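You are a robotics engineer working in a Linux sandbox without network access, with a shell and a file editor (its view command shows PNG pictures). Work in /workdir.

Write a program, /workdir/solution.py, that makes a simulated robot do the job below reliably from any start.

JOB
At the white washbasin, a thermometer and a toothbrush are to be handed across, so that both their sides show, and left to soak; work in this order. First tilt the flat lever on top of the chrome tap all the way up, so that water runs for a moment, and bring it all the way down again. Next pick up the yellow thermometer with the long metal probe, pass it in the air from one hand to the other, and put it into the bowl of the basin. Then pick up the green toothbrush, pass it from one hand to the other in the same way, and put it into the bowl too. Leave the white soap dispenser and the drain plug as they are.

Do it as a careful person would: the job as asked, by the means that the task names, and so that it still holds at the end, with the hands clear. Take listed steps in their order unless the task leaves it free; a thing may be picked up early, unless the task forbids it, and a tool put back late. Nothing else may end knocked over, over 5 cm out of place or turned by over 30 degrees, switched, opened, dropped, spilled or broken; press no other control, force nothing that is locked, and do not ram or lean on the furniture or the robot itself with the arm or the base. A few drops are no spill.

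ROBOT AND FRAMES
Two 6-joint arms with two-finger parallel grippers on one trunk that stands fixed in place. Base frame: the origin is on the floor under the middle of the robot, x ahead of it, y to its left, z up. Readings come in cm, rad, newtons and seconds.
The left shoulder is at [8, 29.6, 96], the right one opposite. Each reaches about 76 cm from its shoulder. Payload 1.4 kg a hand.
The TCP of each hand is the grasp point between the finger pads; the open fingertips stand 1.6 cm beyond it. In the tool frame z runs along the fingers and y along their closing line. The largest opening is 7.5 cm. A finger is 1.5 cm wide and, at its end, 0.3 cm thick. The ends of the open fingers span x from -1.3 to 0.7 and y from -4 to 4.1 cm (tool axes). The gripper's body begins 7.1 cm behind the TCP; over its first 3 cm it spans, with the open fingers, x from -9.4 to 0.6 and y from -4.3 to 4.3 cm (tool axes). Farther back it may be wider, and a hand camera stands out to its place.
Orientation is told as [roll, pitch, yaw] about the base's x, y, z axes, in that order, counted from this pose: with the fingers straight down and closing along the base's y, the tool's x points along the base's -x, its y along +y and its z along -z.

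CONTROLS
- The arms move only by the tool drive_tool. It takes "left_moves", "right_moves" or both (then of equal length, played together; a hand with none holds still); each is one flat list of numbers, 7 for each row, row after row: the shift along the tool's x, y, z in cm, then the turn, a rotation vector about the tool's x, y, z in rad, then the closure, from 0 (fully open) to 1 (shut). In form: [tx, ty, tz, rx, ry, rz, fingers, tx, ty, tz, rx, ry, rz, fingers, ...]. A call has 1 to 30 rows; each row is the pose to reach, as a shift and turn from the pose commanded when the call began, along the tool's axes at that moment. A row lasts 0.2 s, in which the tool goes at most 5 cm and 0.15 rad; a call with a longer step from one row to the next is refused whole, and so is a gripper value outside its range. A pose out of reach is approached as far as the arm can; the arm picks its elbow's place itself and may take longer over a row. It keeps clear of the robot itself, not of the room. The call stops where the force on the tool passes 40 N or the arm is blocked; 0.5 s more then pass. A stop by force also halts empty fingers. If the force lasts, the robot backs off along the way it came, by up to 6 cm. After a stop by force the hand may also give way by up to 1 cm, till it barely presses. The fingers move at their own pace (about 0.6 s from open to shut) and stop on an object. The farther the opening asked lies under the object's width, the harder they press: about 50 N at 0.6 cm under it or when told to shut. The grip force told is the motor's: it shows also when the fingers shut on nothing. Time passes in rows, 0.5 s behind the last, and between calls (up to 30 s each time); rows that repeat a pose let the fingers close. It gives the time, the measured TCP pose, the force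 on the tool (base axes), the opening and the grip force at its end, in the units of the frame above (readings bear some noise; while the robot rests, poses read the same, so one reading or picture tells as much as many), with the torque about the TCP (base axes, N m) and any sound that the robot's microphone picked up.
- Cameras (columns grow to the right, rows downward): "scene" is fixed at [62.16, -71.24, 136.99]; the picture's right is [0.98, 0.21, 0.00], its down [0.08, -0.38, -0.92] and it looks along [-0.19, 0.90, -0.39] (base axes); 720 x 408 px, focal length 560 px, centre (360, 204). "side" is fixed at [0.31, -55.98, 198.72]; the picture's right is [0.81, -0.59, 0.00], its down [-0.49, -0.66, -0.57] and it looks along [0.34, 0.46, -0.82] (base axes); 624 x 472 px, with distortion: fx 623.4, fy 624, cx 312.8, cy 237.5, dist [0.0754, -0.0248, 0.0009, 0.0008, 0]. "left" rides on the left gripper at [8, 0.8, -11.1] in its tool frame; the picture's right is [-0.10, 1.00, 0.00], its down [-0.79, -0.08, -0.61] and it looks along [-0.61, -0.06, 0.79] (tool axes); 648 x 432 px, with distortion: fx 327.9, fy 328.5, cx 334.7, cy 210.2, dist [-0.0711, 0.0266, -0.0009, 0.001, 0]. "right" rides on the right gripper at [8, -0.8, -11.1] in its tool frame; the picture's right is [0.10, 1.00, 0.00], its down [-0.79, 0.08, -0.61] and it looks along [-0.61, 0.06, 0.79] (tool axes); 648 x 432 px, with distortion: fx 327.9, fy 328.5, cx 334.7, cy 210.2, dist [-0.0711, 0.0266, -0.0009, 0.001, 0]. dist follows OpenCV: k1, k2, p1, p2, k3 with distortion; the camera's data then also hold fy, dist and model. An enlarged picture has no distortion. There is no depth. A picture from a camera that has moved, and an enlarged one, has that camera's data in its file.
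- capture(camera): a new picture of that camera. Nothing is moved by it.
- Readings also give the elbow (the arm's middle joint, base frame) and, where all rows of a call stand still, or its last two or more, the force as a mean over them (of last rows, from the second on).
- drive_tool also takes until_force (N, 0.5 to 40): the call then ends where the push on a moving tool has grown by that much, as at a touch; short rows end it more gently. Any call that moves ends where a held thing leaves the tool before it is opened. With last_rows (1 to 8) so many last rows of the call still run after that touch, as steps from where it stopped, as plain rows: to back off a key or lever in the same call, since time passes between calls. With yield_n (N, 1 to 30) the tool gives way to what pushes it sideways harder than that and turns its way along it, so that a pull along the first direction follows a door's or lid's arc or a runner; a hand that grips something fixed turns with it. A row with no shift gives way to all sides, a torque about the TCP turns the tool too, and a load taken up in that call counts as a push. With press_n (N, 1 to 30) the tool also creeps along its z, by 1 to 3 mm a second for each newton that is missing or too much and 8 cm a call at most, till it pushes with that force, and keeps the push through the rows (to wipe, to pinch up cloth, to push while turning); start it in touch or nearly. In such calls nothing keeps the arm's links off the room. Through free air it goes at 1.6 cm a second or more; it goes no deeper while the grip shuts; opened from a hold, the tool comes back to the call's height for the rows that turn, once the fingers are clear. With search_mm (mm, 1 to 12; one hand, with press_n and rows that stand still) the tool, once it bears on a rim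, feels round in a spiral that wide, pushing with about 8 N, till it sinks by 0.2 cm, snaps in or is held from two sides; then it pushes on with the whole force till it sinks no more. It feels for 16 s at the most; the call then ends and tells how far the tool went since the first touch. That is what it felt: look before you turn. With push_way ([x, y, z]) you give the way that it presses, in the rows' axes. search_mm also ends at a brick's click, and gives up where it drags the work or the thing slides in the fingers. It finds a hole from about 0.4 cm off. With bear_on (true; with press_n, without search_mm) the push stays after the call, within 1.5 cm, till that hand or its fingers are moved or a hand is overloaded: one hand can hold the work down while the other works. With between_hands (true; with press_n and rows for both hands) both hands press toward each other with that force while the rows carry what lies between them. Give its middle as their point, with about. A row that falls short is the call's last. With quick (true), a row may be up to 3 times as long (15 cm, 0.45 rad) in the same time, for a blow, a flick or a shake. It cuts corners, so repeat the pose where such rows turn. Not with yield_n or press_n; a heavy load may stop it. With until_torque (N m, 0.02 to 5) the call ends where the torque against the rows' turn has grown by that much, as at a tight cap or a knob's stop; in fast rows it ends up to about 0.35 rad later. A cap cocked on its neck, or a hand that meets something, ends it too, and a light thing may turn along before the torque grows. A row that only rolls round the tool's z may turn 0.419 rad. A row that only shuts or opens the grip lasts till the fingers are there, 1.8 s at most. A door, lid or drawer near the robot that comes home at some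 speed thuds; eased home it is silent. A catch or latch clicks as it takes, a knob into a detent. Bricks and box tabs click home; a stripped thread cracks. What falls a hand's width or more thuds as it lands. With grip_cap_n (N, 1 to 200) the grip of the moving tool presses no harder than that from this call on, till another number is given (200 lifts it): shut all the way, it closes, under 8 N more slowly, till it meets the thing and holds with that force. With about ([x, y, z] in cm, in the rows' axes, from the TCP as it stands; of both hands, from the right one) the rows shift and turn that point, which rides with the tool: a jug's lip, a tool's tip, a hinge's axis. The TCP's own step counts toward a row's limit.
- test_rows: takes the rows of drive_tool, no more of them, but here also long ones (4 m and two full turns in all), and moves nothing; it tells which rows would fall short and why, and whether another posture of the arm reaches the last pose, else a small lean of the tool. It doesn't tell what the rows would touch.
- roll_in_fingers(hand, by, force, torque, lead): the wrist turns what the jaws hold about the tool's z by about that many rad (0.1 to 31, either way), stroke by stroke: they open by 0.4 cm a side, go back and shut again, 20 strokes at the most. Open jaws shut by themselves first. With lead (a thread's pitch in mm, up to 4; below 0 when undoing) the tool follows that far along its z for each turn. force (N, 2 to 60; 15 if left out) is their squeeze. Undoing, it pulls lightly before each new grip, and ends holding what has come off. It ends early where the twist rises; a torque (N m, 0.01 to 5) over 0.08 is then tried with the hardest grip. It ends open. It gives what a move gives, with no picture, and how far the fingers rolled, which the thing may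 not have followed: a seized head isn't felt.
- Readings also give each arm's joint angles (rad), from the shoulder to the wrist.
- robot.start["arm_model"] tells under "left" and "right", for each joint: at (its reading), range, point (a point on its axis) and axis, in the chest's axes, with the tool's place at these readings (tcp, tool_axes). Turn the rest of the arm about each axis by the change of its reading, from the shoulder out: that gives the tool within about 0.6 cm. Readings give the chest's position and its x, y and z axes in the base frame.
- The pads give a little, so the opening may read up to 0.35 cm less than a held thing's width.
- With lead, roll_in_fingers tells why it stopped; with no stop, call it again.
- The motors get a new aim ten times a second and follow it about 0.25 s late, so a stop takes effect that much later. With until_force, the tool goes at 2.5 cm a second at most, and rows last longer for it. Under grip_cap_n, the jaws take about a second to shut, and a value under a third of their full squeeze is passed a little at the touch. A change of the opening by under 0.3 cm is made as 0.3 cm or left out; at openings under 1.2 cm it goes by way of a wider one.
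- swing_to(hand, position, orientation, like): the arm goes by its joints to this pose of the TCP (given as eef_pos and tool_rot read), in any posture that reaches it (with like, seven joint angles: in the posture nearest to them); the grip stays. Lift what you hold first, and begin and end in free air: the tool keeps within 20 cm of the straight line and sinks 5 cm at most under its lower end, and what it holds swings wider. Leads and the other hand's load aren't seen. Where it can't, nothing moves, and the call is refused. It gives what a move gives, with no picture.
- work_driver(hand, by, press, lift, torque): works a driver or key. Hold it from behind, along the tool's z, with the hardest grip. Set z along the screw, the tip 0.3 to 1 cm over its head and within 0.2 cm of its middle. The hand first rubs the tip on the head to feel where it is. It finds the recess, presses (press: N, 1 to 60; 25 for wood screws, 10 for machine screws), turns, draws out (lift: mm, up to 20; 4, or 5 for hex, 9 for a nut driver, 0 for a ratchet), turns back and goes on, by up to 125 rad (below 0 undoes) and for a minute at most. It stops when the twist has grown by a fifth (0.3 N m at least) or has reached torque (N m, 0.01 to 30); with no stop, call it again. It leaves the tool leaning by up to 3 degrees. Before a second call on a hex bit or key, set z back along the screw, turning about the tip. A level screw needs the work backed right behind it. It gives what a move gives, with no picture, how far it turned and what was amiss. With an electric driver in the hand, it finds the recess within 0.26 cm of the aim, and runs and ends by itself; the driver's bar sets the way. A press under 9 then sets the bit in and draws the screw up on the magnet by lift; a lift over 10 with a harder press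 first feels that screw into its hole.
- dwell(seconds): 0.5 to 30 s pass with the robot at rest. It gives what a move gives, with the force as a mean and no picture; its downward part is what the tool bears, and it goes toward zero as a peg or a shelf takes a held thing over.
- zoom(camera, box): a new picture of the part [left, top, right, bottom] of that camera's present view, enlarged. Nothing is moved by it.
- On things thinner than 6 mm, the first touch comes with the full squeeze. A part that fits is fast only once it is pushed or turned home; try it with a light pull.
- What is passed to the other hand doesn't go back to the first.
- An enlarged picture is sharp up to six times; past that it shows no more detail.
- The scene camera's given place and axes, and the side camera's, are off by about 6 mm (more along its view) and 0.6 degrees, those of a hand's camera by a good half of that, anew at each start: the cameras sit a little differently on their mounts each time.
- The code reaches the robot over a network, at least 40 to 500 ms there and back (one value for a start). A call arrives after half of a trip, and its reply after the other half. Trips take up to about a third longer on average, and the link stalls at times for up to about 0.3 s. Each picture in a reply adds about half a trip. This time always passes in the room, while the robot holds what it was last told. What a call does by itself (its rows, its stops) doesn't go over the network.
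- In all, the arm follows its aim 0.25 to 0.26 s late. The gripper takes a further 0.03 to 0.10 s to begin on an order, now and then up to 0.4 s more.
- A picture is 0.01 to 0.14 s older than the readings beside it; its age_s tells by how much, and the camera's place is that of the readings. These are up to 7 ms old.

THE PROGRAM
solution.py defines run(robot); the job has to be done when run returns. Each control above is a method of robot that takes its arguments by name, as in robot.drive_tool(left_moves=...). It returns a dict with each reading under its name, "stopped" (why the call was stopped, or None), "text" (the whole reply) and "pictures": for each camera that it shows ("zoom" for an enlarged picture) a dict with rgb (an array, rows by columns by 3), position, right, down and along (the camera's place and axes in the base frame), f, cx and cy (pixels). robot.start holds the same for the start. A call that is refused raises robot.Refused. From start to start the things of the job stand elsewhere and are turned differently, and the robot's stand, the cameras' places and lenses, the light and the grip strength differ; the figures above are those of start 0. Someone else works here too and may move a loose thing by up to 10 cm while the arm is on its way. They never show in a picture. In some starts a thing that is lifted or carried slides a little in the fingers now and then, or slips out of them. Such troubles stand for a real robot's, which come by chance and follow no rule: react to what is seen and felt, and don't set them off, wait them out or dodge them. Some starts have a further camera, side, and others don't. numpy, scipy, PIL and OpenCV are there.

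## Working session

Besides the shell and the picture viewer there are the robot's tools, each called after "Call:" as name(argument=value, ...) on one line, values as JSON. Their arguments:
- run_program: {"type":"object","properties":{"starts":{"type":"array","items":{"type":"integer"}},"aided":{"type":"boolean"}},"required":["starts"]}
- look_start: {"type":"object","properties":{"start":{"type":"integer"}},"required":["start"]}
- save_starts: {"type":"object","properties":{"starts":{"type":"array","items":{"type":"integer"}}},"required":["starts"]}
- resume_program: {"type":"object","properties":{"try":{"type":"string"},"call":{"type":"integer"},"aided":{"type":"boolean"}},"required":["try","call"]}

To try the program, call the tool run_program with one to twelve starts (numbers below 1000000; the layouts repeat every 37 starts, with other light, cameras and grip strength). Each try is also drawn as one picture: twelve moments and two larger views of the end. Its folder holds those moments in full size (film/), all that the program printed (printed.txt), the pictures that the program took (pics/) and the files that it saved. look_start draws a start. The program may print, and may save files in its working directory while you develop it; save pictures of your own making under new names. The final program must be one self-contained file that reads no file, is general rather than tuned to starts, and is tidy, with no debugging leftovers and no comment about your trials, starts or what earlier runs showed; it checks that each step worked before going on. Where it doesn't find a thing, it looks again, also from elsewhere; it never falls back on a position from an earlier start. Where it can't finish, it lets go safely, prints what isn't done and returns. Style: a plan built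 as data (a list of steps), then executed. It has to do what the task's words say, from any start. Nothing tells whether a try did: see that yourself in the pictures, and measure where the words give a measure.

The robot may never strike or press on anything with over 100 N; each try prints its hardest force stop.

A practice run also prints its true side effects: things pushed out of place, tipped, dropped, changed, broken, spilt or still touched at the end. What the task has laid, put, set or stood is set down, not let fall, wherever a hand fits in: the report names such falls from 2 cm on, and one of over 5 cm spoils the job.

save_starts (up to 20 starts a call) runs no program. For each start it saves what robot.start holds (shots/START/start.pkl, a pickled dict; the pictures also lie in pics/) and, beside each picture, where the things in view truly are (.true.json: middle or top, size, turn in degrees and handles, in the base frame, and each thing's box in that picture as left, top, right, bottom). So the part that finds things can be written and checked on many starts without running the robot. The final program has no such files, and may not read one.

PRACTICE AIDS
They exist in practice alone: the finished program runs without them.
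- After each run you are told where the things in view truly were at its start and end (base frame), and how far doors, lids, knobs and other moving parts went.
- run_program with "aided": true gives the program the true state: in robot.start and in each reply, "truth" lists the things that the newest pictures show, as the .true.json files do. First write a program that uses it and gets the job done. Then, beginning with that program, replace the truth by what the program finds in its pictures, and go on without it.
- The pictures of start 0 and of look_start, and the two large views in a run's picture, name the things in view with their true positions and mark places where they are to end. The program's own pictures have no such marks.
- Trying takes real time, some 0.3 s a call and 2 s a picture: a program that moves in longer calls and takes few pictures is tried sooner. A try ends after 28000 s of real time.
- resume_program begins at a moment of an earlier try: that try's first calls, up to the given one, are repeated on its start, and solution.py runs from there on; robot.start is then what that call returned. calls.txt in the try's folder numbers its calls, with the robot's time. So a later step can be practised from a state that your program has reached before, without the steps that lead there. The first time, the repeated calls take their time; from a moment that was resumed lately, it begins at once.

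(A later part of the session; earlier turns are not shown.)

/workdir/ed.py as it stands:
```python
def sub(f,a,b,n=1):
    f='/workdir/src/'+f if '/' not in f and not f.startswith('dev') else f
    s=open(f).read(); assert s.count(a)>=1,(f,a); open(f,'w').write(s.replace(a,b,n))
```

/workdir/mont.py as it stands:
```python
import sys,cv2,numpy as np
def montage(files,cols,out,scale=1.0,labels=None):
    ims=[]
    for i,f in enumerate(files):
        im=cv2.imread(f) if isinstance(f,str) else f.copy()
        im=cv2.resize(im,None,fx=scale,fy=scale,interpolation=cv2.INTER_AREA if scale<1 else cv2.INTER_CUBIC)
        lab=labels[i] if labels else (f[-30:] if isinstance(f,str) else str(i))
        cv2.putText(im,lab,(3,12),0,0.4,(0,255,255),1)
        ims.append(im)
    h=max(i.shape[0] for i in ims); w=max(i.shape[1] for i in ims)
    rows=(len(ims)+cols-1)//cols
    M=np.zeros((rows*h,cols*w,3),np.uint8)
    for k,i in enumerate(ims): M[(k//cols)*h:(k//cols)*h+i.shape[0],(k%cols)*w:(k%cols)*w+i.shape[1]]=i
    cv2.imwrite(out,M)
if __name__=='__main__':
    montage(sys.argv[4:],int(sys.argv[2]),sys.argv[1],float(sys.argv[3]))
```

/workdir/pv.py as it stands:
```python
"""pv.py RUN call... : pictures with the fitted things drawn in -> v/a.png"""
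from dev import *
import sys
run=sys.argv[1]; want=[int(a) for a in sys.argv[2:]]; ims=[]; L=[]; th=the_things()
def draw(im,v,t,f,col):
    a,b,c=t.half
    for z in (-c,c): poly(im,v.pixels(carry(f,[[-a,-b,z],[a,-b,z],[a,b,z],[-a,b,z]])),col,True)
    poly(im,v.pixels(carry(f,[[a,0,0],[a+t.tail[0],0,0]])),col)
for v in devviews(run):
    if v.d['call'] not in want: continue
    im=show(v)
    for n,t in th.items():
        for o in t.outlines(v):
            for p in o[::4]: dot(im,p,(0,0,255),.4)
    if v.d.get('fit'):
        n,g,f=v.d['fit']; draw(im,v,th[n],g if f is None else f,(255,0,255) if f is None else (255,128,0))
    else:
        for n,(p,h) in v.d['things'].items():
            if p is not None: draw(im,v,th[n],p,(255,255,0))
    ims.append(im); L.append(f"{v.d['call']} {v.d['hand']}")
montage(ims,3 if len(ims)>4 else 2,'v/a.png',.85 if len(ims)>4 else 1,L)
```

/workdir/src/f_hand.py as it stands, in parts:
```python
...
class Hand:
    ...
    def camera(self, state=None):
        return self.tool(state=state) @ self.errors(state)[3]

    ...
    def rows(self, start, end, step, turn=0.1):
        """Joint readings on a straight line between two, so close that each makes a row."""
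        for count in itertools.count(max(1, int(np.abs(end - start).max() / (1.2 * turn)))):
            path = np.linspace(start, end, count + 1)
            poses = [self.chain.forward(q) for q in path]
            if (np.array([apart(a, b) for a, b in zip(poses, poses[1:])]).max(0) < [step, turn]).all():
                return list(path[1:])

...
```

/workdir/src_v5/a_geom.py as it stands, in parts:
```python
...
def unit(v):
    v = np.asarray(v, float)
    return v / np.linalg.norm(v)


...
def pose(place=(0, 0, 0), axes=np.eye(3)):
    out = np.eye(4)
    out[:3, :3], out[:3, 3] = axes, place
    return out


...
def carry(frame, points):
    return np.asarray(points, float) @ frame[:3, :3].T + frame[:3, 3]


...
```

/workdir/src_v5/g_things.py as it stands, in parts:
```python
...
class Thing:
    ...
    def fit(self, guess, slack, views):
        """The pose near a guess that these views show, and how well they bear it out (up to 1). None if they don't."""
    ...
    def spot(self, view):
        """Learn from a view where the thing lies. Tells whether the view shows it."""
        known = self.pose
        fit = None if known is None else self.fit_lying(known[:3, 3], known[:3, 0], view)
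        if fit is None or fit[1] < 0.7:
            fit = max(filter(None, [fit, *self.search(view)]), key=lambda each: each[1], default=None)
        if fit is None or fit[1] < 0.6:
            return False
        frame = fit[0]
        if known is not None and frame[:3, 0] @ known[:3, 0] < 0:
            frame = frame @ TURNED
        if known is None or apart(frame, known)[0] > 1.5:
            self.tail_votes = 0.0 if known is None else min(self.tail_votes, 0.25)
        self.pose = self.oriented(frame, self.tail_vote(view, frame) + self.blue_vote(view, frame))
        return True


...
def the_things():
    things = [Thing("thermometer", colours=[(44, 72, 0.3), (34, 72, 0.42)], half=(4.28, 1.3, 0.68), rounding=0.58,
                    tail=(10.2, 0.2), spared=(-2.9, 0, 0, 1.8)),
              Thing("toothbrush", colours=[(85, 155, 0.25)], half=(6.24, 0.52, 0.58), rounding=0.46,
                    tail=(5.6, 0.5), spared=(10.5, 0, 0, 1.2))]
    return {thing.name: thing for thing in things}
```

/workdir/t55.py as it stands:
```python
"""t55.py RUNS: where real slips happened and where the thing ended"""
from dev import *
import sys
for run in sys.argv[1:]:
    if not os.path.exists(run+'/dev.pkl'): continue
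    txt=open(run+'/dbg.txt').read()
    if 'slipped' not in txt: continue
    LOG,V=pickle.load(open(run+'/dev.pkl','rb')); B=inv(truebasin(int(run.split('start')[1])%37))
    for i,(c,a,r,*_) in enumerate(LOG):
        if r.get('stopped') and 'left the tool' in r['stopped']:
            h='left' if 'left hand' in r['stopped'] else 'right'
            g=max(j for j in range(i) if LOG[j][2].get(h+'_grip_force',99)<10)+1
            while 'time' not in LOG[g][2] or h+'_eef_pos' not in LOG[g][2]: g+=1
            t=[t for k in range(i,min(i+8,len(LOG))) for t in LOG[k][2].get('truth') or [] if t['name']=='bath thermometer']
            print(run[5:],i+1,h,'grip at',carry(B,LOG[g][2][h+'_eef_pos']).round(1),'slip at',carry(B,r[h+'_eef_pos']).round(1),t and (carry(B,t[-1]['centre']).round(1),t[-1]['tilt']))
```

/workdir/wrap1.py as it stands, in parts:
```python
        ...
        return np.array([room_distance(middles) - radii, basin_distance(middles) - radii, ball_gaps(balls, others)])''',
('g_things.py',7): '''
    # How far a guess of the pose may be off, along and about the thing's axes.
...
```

```bash
cd /workdir && sed -n '/STEP pick_up toothbrush/,$p' runs/021_start240/dbg.txt | cut -c1-170 | head -90
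```

```text
STEP pick_up toothbrush call 67 t 163.9
  grip 69 right 7.5 -> 7.5 0.0 at [-32.88   0.01 105.92] moved [0. 0. 0.] F [ 3.  -0.2  0.9]
  plan_pick 1.4s None
  plan_pick 1.2s None
  RAISED Setback('no hand can get at the toothbrush') 
STEP make_safe call 69 t 170.9
STEP pick_up toothbrush call 69 t 170.9
  look 71 right 123456 51 at [-31.84  -0.33 105.43] step [-0.54 -0.31  1.04] [-1.1  0.5  0.2]
    spot toothbrush [-0.5 15.1 86.3] -95 v0.6 
  plan_pick 1.6s ('[ 2.4 -0.1  1.4] x[-0.93  0.04 -0.37] z[ 0.37  0.1  -0.92]', np.float64(3.2))
  look 73 left 023 25 at [-1.33 15.13 93.17] step [-0.08 -0.05  0.  ] [-0.3 -0.2 -0.4]
    spot thermometer [-22.9   4.7  77.3] -106 v7.4 
    spot toothbrush [-0.8 15.2 86.3] -95 v1.6 
    settle left [0.23, 0.56, 0.34] True
  look 77 left 023 29 at [-1.04 13.91 90.66] step [0.04 0.11 0.06] [-0.1  0.1 -0.1]
    spot thermometer [-22.9   4.6  77.3] -105 v7.7 
    spot toothbrush [-0.9 15.  86.3] -95 v2.5 
  close_in left True
  grip 80 left 0 -> 1.05 60.5 at [-1.27 12.16 87.49] moved [-0.21  0.06 -0.19] F [-2.7  6.9  0.8]
  take_up left True
  look 82 left 023 34 at [-3.58 14.66 90.36] step [0.07 0.06 0.01] [-0.1 -0.  -0. ]
    fit hand 0.97 [0.04 0.   0.04] [1. 1. 0.] 
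STEP pass_across toothbrush call 82 t 196.8
  plan_pass 0.4s [-20.    6.7  91.9] x[-0.98  0.1   0.19] z[-0.12 -0.99 -0.08]
  look 85 left 067 27 at [-19.88   6.84  91.75] step [-0.08 -0.09 -0.09] [0.1 0.1 0.3]
    fit hand 0.97 [-0.1  -0.02  0.05] [ 1. -0. -0.] 
  look 87 right 2467 36 at [-30.59   4.43  93.28] step [ 0.09  0.04 -0.09] [-0.3  0.2 -0.1]
    fit offer 0.94 [-0.68 -0.13 -0.44] [-0. -3. -0.] 
    settle right [0.22] True
  look 89 right  0 at [-28.12   5.77  93.3 ] step [-0.    0.    0.01] [ 0. -0.  0.]
    fit offer 0.85 [-1.01 -0.2  -0.67] [-0. -3. -0.] 
    settle right [0.3, 0.31, 0.37] True
  look 93 right  0 at [-25.46   7.61  93.2 ] step [-0.    0.    0.01] [ 0. -0.  0.]
    fit offer 0.64 [-0.67 -0.22 -0.4 ] [ 0. -2.  0.] 
  grip 94 right 0 -> 1.05 60.5 at [-25.46   7.61  93.24] moved [-0.    0.    0.04] F [-0.6 -0.6  0. ]
  grip 95 left 3.5 -> 3.55 0.0 at [-19.77   6.93  91.87] moved [-0.    0.05  0.01] F [-1.   0.3  1.2]
  grip 97 right 0 -> 1.05 60.3 at [-25.48   7.52  93.28] moved [-0.02 -0.08  0.04] F [ 1.6 -0.6  0. ]
STEP lay_in_bowl toothbrush call 97 t 232.6
  grip 100 left 7.5 -> 7.5 0.1 at [-9.05 34.98 95.94] moved [0. 0. 0.] F [ 2.3 -3.2  0.4]
  look 101 right 02567 53 at [-25.43   7.57  93.08] step [-0.09 -0.27  0.03] [-0.2 -0.2  0.1]
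    fit hand None
    fit hand None
    fit hand None
    fit hand None
    fit hand None
    fit hand None
    fit hand None
  plan_lay 3.3s [-12.2   2.7  77.1] x[ 0.26 -0.96  0.1 ] z[-0.03  0.1   1.  ]
  look 104 right 02 16 at [-13.24   4.58  82.12] step [ 0.16 -0.42 -0.1 ] [-0.2 -0.   0.3]
    fit hand 0.84 [-0.26  0.16  0.27] [ 3. -5.  2.] 
    spot thermometer [-23.5   4.   76.9] -105 v7.9 
    settle right [0.11] True
  grip 107 right 2.5 -> 2.54 0.1 at [-12.56   4.56  78.1 ] moved [-0.09  0.01 -0.29] F [ 1.1 -0.6  1.7]
  look 109 right 02 19 at [-13.86   7.91  83.41] step [-0.01 -0.13 -0.02] [ 0.2 -0.   0.1]
    spot thermometer [-23.5   4.4  76.8] -105 v8.1 
    spot toothbrush [-13.3   2.2  77.1] -89 v2.7 
STEP stand_back call 109 t 267.9
  grip 111 right 7.5 -> 7.5 0.0 at [-33.06   0.17 105.92] moved [-0.04 -0.01 -0.1 ] F [ 0.1  0.6 -0.3]
END 111 278.5
```

```bash
cd /workdir && sed -n '/STEP look_over/,/STEP pick_up toothbrush/p' runs/021_start240/dbg.txt | cut -c1-170 | head -90
```

```text
STEP look_over call 14 t 43.6
  grip 16 right 7.5 -> 7.5 0.1 at [-33.12  -0.03 106.14] moved [-0.05  0.04  0.16] F [-0.4  0.4 -2.2]
  look 17 right 12346 53 at [-32.87   0.11 106.17] step [-0.21  0.15  0.12] [-0.4  0.2 -0.2]
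    spot thermometer [ 1.2  8.4 86.3] 88 v1.8 
    spot toothbrush [-2.1 11.1 86.2] -94 v0.3 
  look 19 left 235 28 at [-8.78 35.02 96.19] step [ 0.17  0.21 -0.17] [-1.4 -0.6 -2.4]
    spot thermometer [ 0.8  7.7 86.4] 90 v1.8 
    spot toothbrush [-2.8 10.2 86.3] -94 v1.2 
  look 21 left 023 29 at [-5.12 21.77 96.37] step [-0.13 -0.1   0.14] [ 0.3  0.2 -0.1]
    spot thermometer [ 0.9  7.9 86.3] 90 v2.4 
    spot toothbrush [-2.7 10.3 86.3] -93 v2.0 
STEP pick_up thermometer call 21 t 59.6
  plan_pick 1.2s ('[2.5 0.2 1.4] x[ 0.84 -0.1  -0.53] z[-0.54 -0.16 -0.82]', np.float64(3.8))
  look 23 left 023 28 at [-0.22 13.92 92.64] step [ 0.09 -0.09 -0.05] [0.1 0.  0.1]
    spot thermometer [ 0.8  8.3 86.4] 90 v3.3 
    spot toothbrush [-1.4 13.  86.3] -93 v0.9 
  close_in left False
  plan_pick 1.9s ('[2.5 0.2 1.4] x[ 0.84 -0.1  -0.53] z[-0.54 -0.16 -0.82]', np.float64(4.2))
  grip 25 left 4.2 -> 4.2 0.1 at [-0.25 14.02 92.43] moved [0.04 0.02 0.  ] F [ 2.8 -5.4 -0.3]
  look 26 left 023 28 at [-0.12 13.97 92.42] step [-0.03  0.13  0.06] [-0.2  0.1 -0.1]
    spot thermometer [ 0.7  8.1 86.4] 90 v3.9 
    spot toothbrush [-1.4 13.6 86.3] -94 v1.6 
    settle left [0.24, 0.47, 0.33] True
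  look 30 left 023 27 at [ 0.08 12.45 90.03] step [0.02 0.   0.07] [ 0.  -0.1  0. ]
    spot thermometer [ 0.7  8.3 86.5] 90 v4.4 
    spot toothbrush [-1.4 13.9 86.3] -93 v2.0 
  close_in left True
  take_up left False
  plan_pick 1.7s ('[-1.2  0.2  1.2] x[ 0.74 -0.13 -0.66] z[-0.67 -0.14 -0.73]', np.float64(3.8))
  look 35 left 023 26 at [-0.35 11.14 92.  ] step [ 0.03 -0.12  0.02] [ 0.3  0.3 -0.1]
    spot thermometer [ 0.9  8.8 86.5] 91 v5.1 
    spot toothbrush [-0.9 13.8 86.3] -94 v2.7 
    settle left [0.36, 0.1] True
  look 38 left 023 22 at [ 0.22  9.51 90.02] step [-0.09  0.11 -0.07] [-0.2 -0.   0.3]
    spot thermometer [ 0.7  8.8 86.5] 91 v5.5 
    spot toothbrush [-1.  14.8 86.3] -94 v3.0 
  close_in left True
  grip 41 left 1.9 -> 2.52 57.7 at [ 0.56  7.23 87.96] moved [ 0.01 -0.17  0.15] F [ 0.3 -0.4  3.9]
  take_up left True
  look 43 left 023 24 at [ 0.17  8.66 90.35] step [ 0.09 -0.17  0.13] [0.1 0.2 0. ]
    fit hand 0.96 [-0.6   0.07 -0.01] [ 5.  1. -1.] 
STEP pass_across thermometer call 43 t 99.0
  plan_pass 0.4s [-18.3   7.4  92.2] x[-0.99  0.01  0.17] z[-0.04 -0.99 -0.15]
  look 46 left 0467 30 at [-17.98   7.62  91.44] step [-0.31  0.16 -0.19] [ 0.  -0.3  0. ]
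    fit hand 0.96 [-0.21  0.02 -0.15] [ 0. -1.  0.] 
  look 48 right 267 33 at [-28.48   6.36  92.7 ] step [ 0.01 -0.   -0.1 ] [ 0.   0.4 -0.1]
    fit offer 1.00 [ 0.37  0.03 -0.52] [0. 3. 0.] 
    settle right [0.16] True
  look 50 right  0 at [-25.65   7.07  92.83] step [-0.01 -0.    0.03] [ 0.  0. -0.]
    fit offer 0.80 [ 0.42  0.06 -0.35] [ 0. -0.  0.] 
    settle right [0.09] True
  look 52 right  0 at [-22.18   8.7   92.44] step [-0.   -0.    0.02] [ 0.  0. -0.]
    fit offer 0.85 [-0.49  0.11  0.43] [0. 0. 0.] 
  grip 53 right 1.9 -> 2.62 59.9 at [-22.11   8.65  92.51] moved [ 0.08 -0.05  0.07] F [-2.8  0.9  2. ]
  grip 54 left 5.1 -> 5.1 0.1 at [-17.98   7.64  91.53] moved [ 0.   -0.    0.02] F [ 0.6 -1.   0. ]
  grip 56 right 0 -> 2.62 58.6 at [-22.08   8.66  92.51] moved [0.03 0.01 0.02] F [-0.7 -1.3 -0.2]
STEP lay_in_bowl thermometer call 56 t 130.6
  grip 58 left 7.5 -> 7.5 0.1 at [-9.08 35.21 95.95] moved [0.05 0.01 0.05] F [-0.1  0.5 -1.4]
  look 59 right 02467 40 at [-22.38   8.74  92.3 ] step [ 0.14 -0.17 -0.24] [ 0.3  0.3 -0.1]
    fit hand 0.98 [-0.53  0.02  0.21] [ 1. -2. -1.] 
  plan_lay 3.7s [-23.7   4.9  76.5] x[-0.26 -0.97  0.  ] z[0. 0. 1.]
  look 62 right 03 13 at [-25.51   0.41  82.66] step [ 0.67  0.28 -0.35] [ 1.2 -1.3  0.2]
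    fit hand 1.00 [-0.03 -0.04 -0.03] [1. 1. 0.] 
    spot toothbrush [ 5.2 18.3 86.9] -87 v0.2 
    settle right [0.17] True
  grip 65 right 4.0 -> 4.03 0.1 at [-24.71   1.11  78.78] moved [ 0.06  0.05 -0.08] F [-0.4 -1.1  1.1]
  look 67 right 03 14 at [-25.93  -1.22  85.26] step [ 0.13  0.33 -0.31] [ 0.3 -0.3 -0. ]
    spot thermometer [-23.8   4.3  77.5] -105 v7.2 
STEP pick_up toothbrush call 67 t 163.9
```

```bash
cd /workdir && for r in 246 249; do echo == $r; sed -n '/STEP pass_across thermometer/,/STEP lay_in_bowl thermometer/p' runs/021_start$r/dbg.txt | cut -c1-150 | head -36; done; grep -B3 -A8 "fit hand None" runs/021_start249/dbg.txt | cut -c1-150 | head -30; python3 t55.py runs/021_start246 runs/021_start249
```

```text
== 246
STEP pass_across thermometer call 32 t 82.2
  plan_pass 0.4s [-20.    9.8  93. ] x[-0.95  0.27  0.18] z[-0.3  -0.95 -0.13]
   ! 33 stopped in row 4 (left hand): the held thing left the tool; the commanded pose is now the measured one ['stopped in row 4 (left hand): the hel
  RAISED Setback('the thermometer slipped out of the fingers') 
STEP make_safe call 33 t 89.4
  grip 35 left 7.5 -> 7.49 0.0 at [-9.12 35.14 96.  ] moved [-0.13  0.11 -0.06] F [ 1.3 -2.3  0.1]
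STEP pick_up thermometer call 35 t 93.8
  look 37 right 12345 57 at [-32.88  -0.25 105.66] step [-0.01 -0.07 -0.02] [ 0.2 -0.1  0.1]
    spot thermometer [ 1.2 15.9 86.3] 99 v1.0 
    spot toothbrush [-2.4 11.9 86.3] 87 v1.8 
  plan_pick 1.4s ('[-1.2  0.2  1.3] x[ 0.74 -0.16 -0.65] z[-0.67 -0.18 -0.72]', np.float64(3.8))
  look 39 left 023 34 at [-0.24 18.35 92.18] step [ 0.01 -0.17  0.07] [ 0.2 -0.   0.1]
    spot thermometer [ 1.  16.  86.3] 99 v1.9 
    spot toothbrush [-2.8 12.  86.3] 89 v3.0 
    settle left [0.21, 0.17, 0.18] True
  look 43 left 023 30 at [ 0.18 16.43 89.99] step [-0.13  0.13  0.01] [-0.2 -0.1  0. ]
    spot thermometer [ 0.9 15.8 86.3] 98 v3.3 
    spot toothbrush [-2.8 12.3 86.3] 88 v4.2 
  close_in left True
  grip 46 left 1.9 -> 2.57 53.5 at [ 0.82 14.5  87.56] moved [-0.18  0.04 -0.17] F [-2.1  3.3  2.6]
  take_up left True
  look 48 left 023 32 at [ 0.6  13.62 90.48] step [ 0.   -0.04  0.01] [0.1 0.1 0.2]
    fit hand 0.97 [0.15 0.06 0.13] [ 5. -1. -1.] 
STEP pass_across thermometer call 48 t 116.4
  plan_pass 0.4s [-18.2   6.9  92.1] x[-0.99 -0.    0.17] z[-0.02 -0.99 -0.15]
  look 51 left 0467 38 at [-18.11   6.57  91.58] step [-0.22 -0.07  0.45] [ 0.1 -2.4 -0.3]
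    fit hand 0.95 [0.   0.03 0.04] [-1.  1. -0.] 
  look 53 right 267 33 at [-28.39   5.29  92.59] step [-0.01 -0.01  0.03] [ 0.1 -0.1 -0.1]
    fit offer 1.00 [-0.1  -0.12 -0.76] [0. 1. 1.] 
    settle right [0.21] True
  look 55 right  0 at [-25.76   5.89  93.1 ] step [-0.01 -0.    0.02] [ 0.  0. -0.]
    fit offer 0.83 [-0.05 -0.1  -0.63] [ 0. -1.  1.] 
    settle right [0.08] True
  look 57 right  0 at [-22.54   7.68  92.58] step [-0.    0.    0.01] [ 0.  0. -0.]
    fit offer 0.81 [-0.81 -0.03 -0.08] [ 0. -1.  1.] 
  grip 58 right 1.9 -> 2.55 53.5 at [-22.44   7.59  92.63] moved [ 0.11 -0.09  0.05] F [ 0.3 -0.1  1. ]
== 249
STEP pass_across thermometer call 30 t 79.5
  plan_pass 0.5s [-20.8  11.4  92.1] x[-0.92  0.34  0.21] z[-0.35 -0.93 -0.03]
   ! 31 stopped in row 4 (left hand): the held thing left the tool; the commanded pose is now the measured one ['stopped in row 4 (left hand): the hel
  RAISED Setback('the thermometer slipped out of the fingers') 
STEP make_safe call 31 t 90.6
  grip 33 left 7.5 -> 7.5 0.0 at [-9.01 35.   96.04] moved [-0.01 -0.06  0.06] F [-0.1 -1.3 -0.2]
STEP pick_up thermometer call 33 t 96.3
  look 35 right 123456 56 at [-33.21   0.01 105.63] step [ 0.05 -0.07 -0.09] [0.2 0.  0.2]
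    spot thermometer [-1.  21.8 86.4] -72 v1.2 
    spot toothbrush [-3.1  9.5 86.2] 95 v4.8 
  plan_pick 1.7s ('[-2.7 -0.   1.2] x[-0.74 -0.   -0.67] z[ 0.67 -0.   -0.74]', np.float64(4.2))
  look 37 left 235 29 at [-2.81 28.17 91.96] step [-0.15 -0.18  0.1 ] [-0.  -0.3  0.5]
    spot thermometer [-1.3 21.1 86.4] -74 v2.1 
    settle left [0.17, 0.37, 0.29] True
  look 41 left 025 31 at [-2.67 26.   89.5 ] step [ 0.23  0.08 -0.08] [-0.3 -0.3  0.5]
    spot thermometer [-1.4 21.3 86.4] -74 v2.4 
  close_in left True
  grip 44 left 1.9 -> 2.55 42.2 at [-2.42 23.59 87.25] moved [-0.31 -0.07 -0.02] F [-1.8  2.9  3.2]
  take_up left True
  look 46 left 235 30 at [-2.67 25.74 89.94] step [-0.1  -0.09  0.14] [ 0.1 -0.   0.1]
    fit hand 1.00 [-0.45  0.04  0.11] [-2.  1.  1.] 
STEP pass_across thermometer call 46 t 118.9
  plan_pass 0.2s [-23.9  12.9  92.9] x[-0.99 -0.01  0.14] z[-0.01 -0.99 -0.13]
  look 48 left 0467 38 at [-23.72  13.19  91.93] step [-0.24  0.58 -0.08] [-1.2 -0.4 -0.3]
    fit hand None
    fit hand None
    fit hand None
    fit hand None
    fit hand None
    fit hand None
    fit hand None
  look 50 right 1267 40 at [-27.98   7.47  91.12] step [ 0.54 -0.33 -0.04] [-0.2  0.5 -0.2]
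    fit offer 0.98 [-0.39  0.37 -0.63] [ 0. -4. -0.] 
    settle right [0.31, 0.07] True
  look 53 right  0 at [-25.24   8.05  90.97] step [-0.01  0.    0.  ] [ 0. -0.  0.]
    fit offer 0.98 [-0.65  0.39 -0.86] [ 0. -4. -0.] 
STEP pass_across thermometer call 46 t 118.9
  plan_pass 0.2s [-23.9  12.9  92.9] x[-0.99 -0.01  0.14] z[-0.01 -0.99 -0.13]
  look 48 left 0467 38 at [-23.72  13.19  91.93] step [-0.24  0.58 -0.08] [-1.2 -0.4 -0.3]
    fit hand None
    fit hand None
    fit hand None
    fit hand None
    fit hand None
    fit hand None
    fit hand None
  look 50 right 1267 40 at [-27.98   7.47  91.12] step [ 0.54 -0.33 -0.04] [-0.2  0.5 -0.2]
    fit offer 0.98 [-0.39  0.37 -0.63] [ 0. -4. -0.] 
    settle right [0.31, 0.07] True
  look 53 right  0 at [-25.24   8.05  90.97] step [-0.01  0.    0.  ] [ 0. -0.  0.]
    fit offer 0.98 [-0.65  0.39 -0.86] [ 0. -4. -0.] 
    settle right [0.23] True
  look 55 right  0 at [-22.29   9.68  90.9 ] step [-0. -0. -0.] [-0. -0. -0.]
    fit offer 0.92 [-0.3   0.23 -0.39] [-0. -2.  0.] 
021_start246 33 left grip at [ 2.5 15.9 87.7] slip at [-3.4 20.6 92.2] []
021_start249 31 left grip at [ 2.5 20.9 88. ] slip at [-6.2 18.7 91.9] []
```

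```bash
cd /workdir && grep -B1 -m1 "fit hand None" runs/021_start241/dbg.txt | cut -c1-100; python3 pv.py runs/021_start249 46 48; cp v/a.png v/p1.png; python3 pv.py runs/021_start240 101 104; cp v/a.png v/p2.png; python3 -c "
import cv2,numpy as np
cv2.imwrite('v/a.png',np.vstack([cv2.imread('v/p1.png'),cv2.imread('v/p2.png')]))"
```

```text
    fit hand 0.47 [2.09 0.04 0.01] [-0. -0. -0.] 
    fit hand None
```

View /workdir/v/a.png

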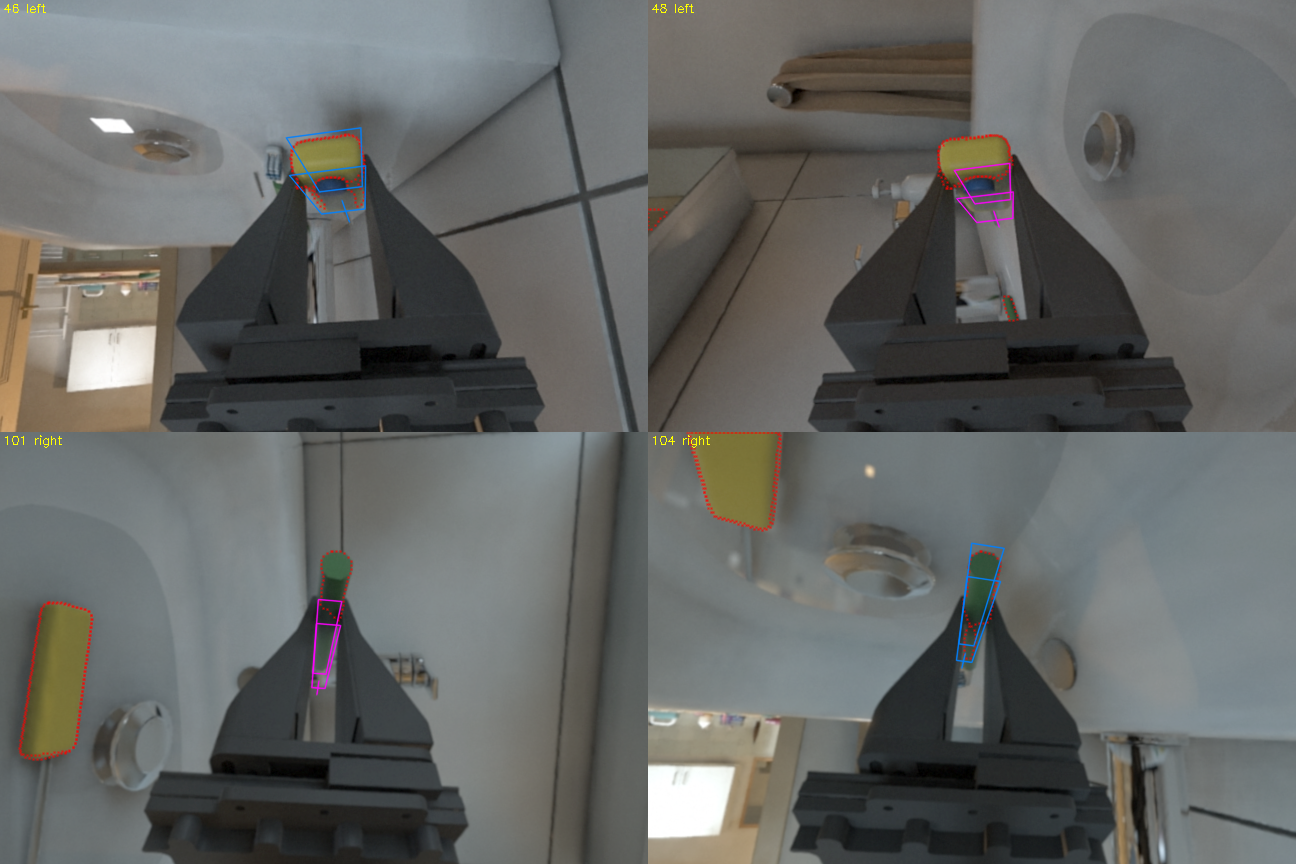

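```bash
cd /workdir && cat > t57.py <<'EOF'
from dev import *
import sys
N={'thermometer':'bath thermometer','toothbrush':'toothbrush'}; th=the_things(); rows=[]
for run in sys.argv[1:]:
    LOG,V=pickle.load(open(run+'/dev.pkl','rb'))
    for a,b in zip(V,V[1:]):
        T=a['truth']
        if 'basin tap collar' not in T: continue
        B=inv(pose([*T['basin tap collar']['centre'][:2],0],rot(T['washbasin']['yaw']*DEG*Z)))
        for n in N:
            p0,p1=a['things'][n][0],b['things'][n][0]
            if p1 is None or a['things'][n][1] is not None or (p0 is not None and np.allclose(p0,p1)) or N[n] not in T: continue
            e=carry(p1,th[n].tail[0]/2*X)-carry(B,T[N[n]]['centre'])
            rows.append((unit(a['camera'][:3,3]-p1[:3,3])[2],np.linalg.norm(e[:2])))
r=np.array(rows)
for lo,hi in zip((-1,.1,.15,.2,.25,.3,.4,.5,.7),(.1,.15,.2,.25,.3,.4,.5,.7,1)):
    k=(r[:,0]>=lo)&(r[:,0]<hi)
    if k.any(): print(lo,hi,k.sum(),np.percentile(r[k,1],[50,90,100]))
EOF
python3 t57.py runs/017* runs/019* runs/020*
```

```text
-1 0.1 13 [3.96 7.19 8.4 ]
0.1 0.15 2 [2.39 2.76 2.86]
0.15 0.2 1 [1.92 1.92 1.92]
0.2 0.25 2 [2.18 2.21 2.22]
0.25 0.3 7 [0.52 0.64 0.77]
0.3 0.4 38 [0.45 1.32 3.6 ]
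0.4 0.5 248 [0.54 0.9  3.42]
0.5 0.7 189 [0.28 0.75 2.64]
0.7 1 69 [0.29 0.74 1.65]
```

```bash
cd /workdir && python3 - <<'EOF'
from ed import sub
sub('g_things.py','spared=(-2.9, 0, 0, 1.8)','spared=(-2.9, 0, 0, 2.1)')
sub('g_things.py','''        """Learn from a view where the thing lies. Tells whether the view shows it."""''','''        """Learn from a view where the thing lies. Tells whether the view shows it, and steeply enough to place it."""''')
sub('g_things.py','''        if fit is None or fit[1] < 0.6:
            return False
        frame = fit[0]
''','''        if fit is None or fit[1] < 0.6 or unit(view.camera[:3, 3] - fit[0][:3, 3])[2] < 0.25:
            return False
        frame = fit[0]
''')
EOF
awk 'length>120' src/*.py; ./build.sh devtail.py
```

```text
(no output)
```

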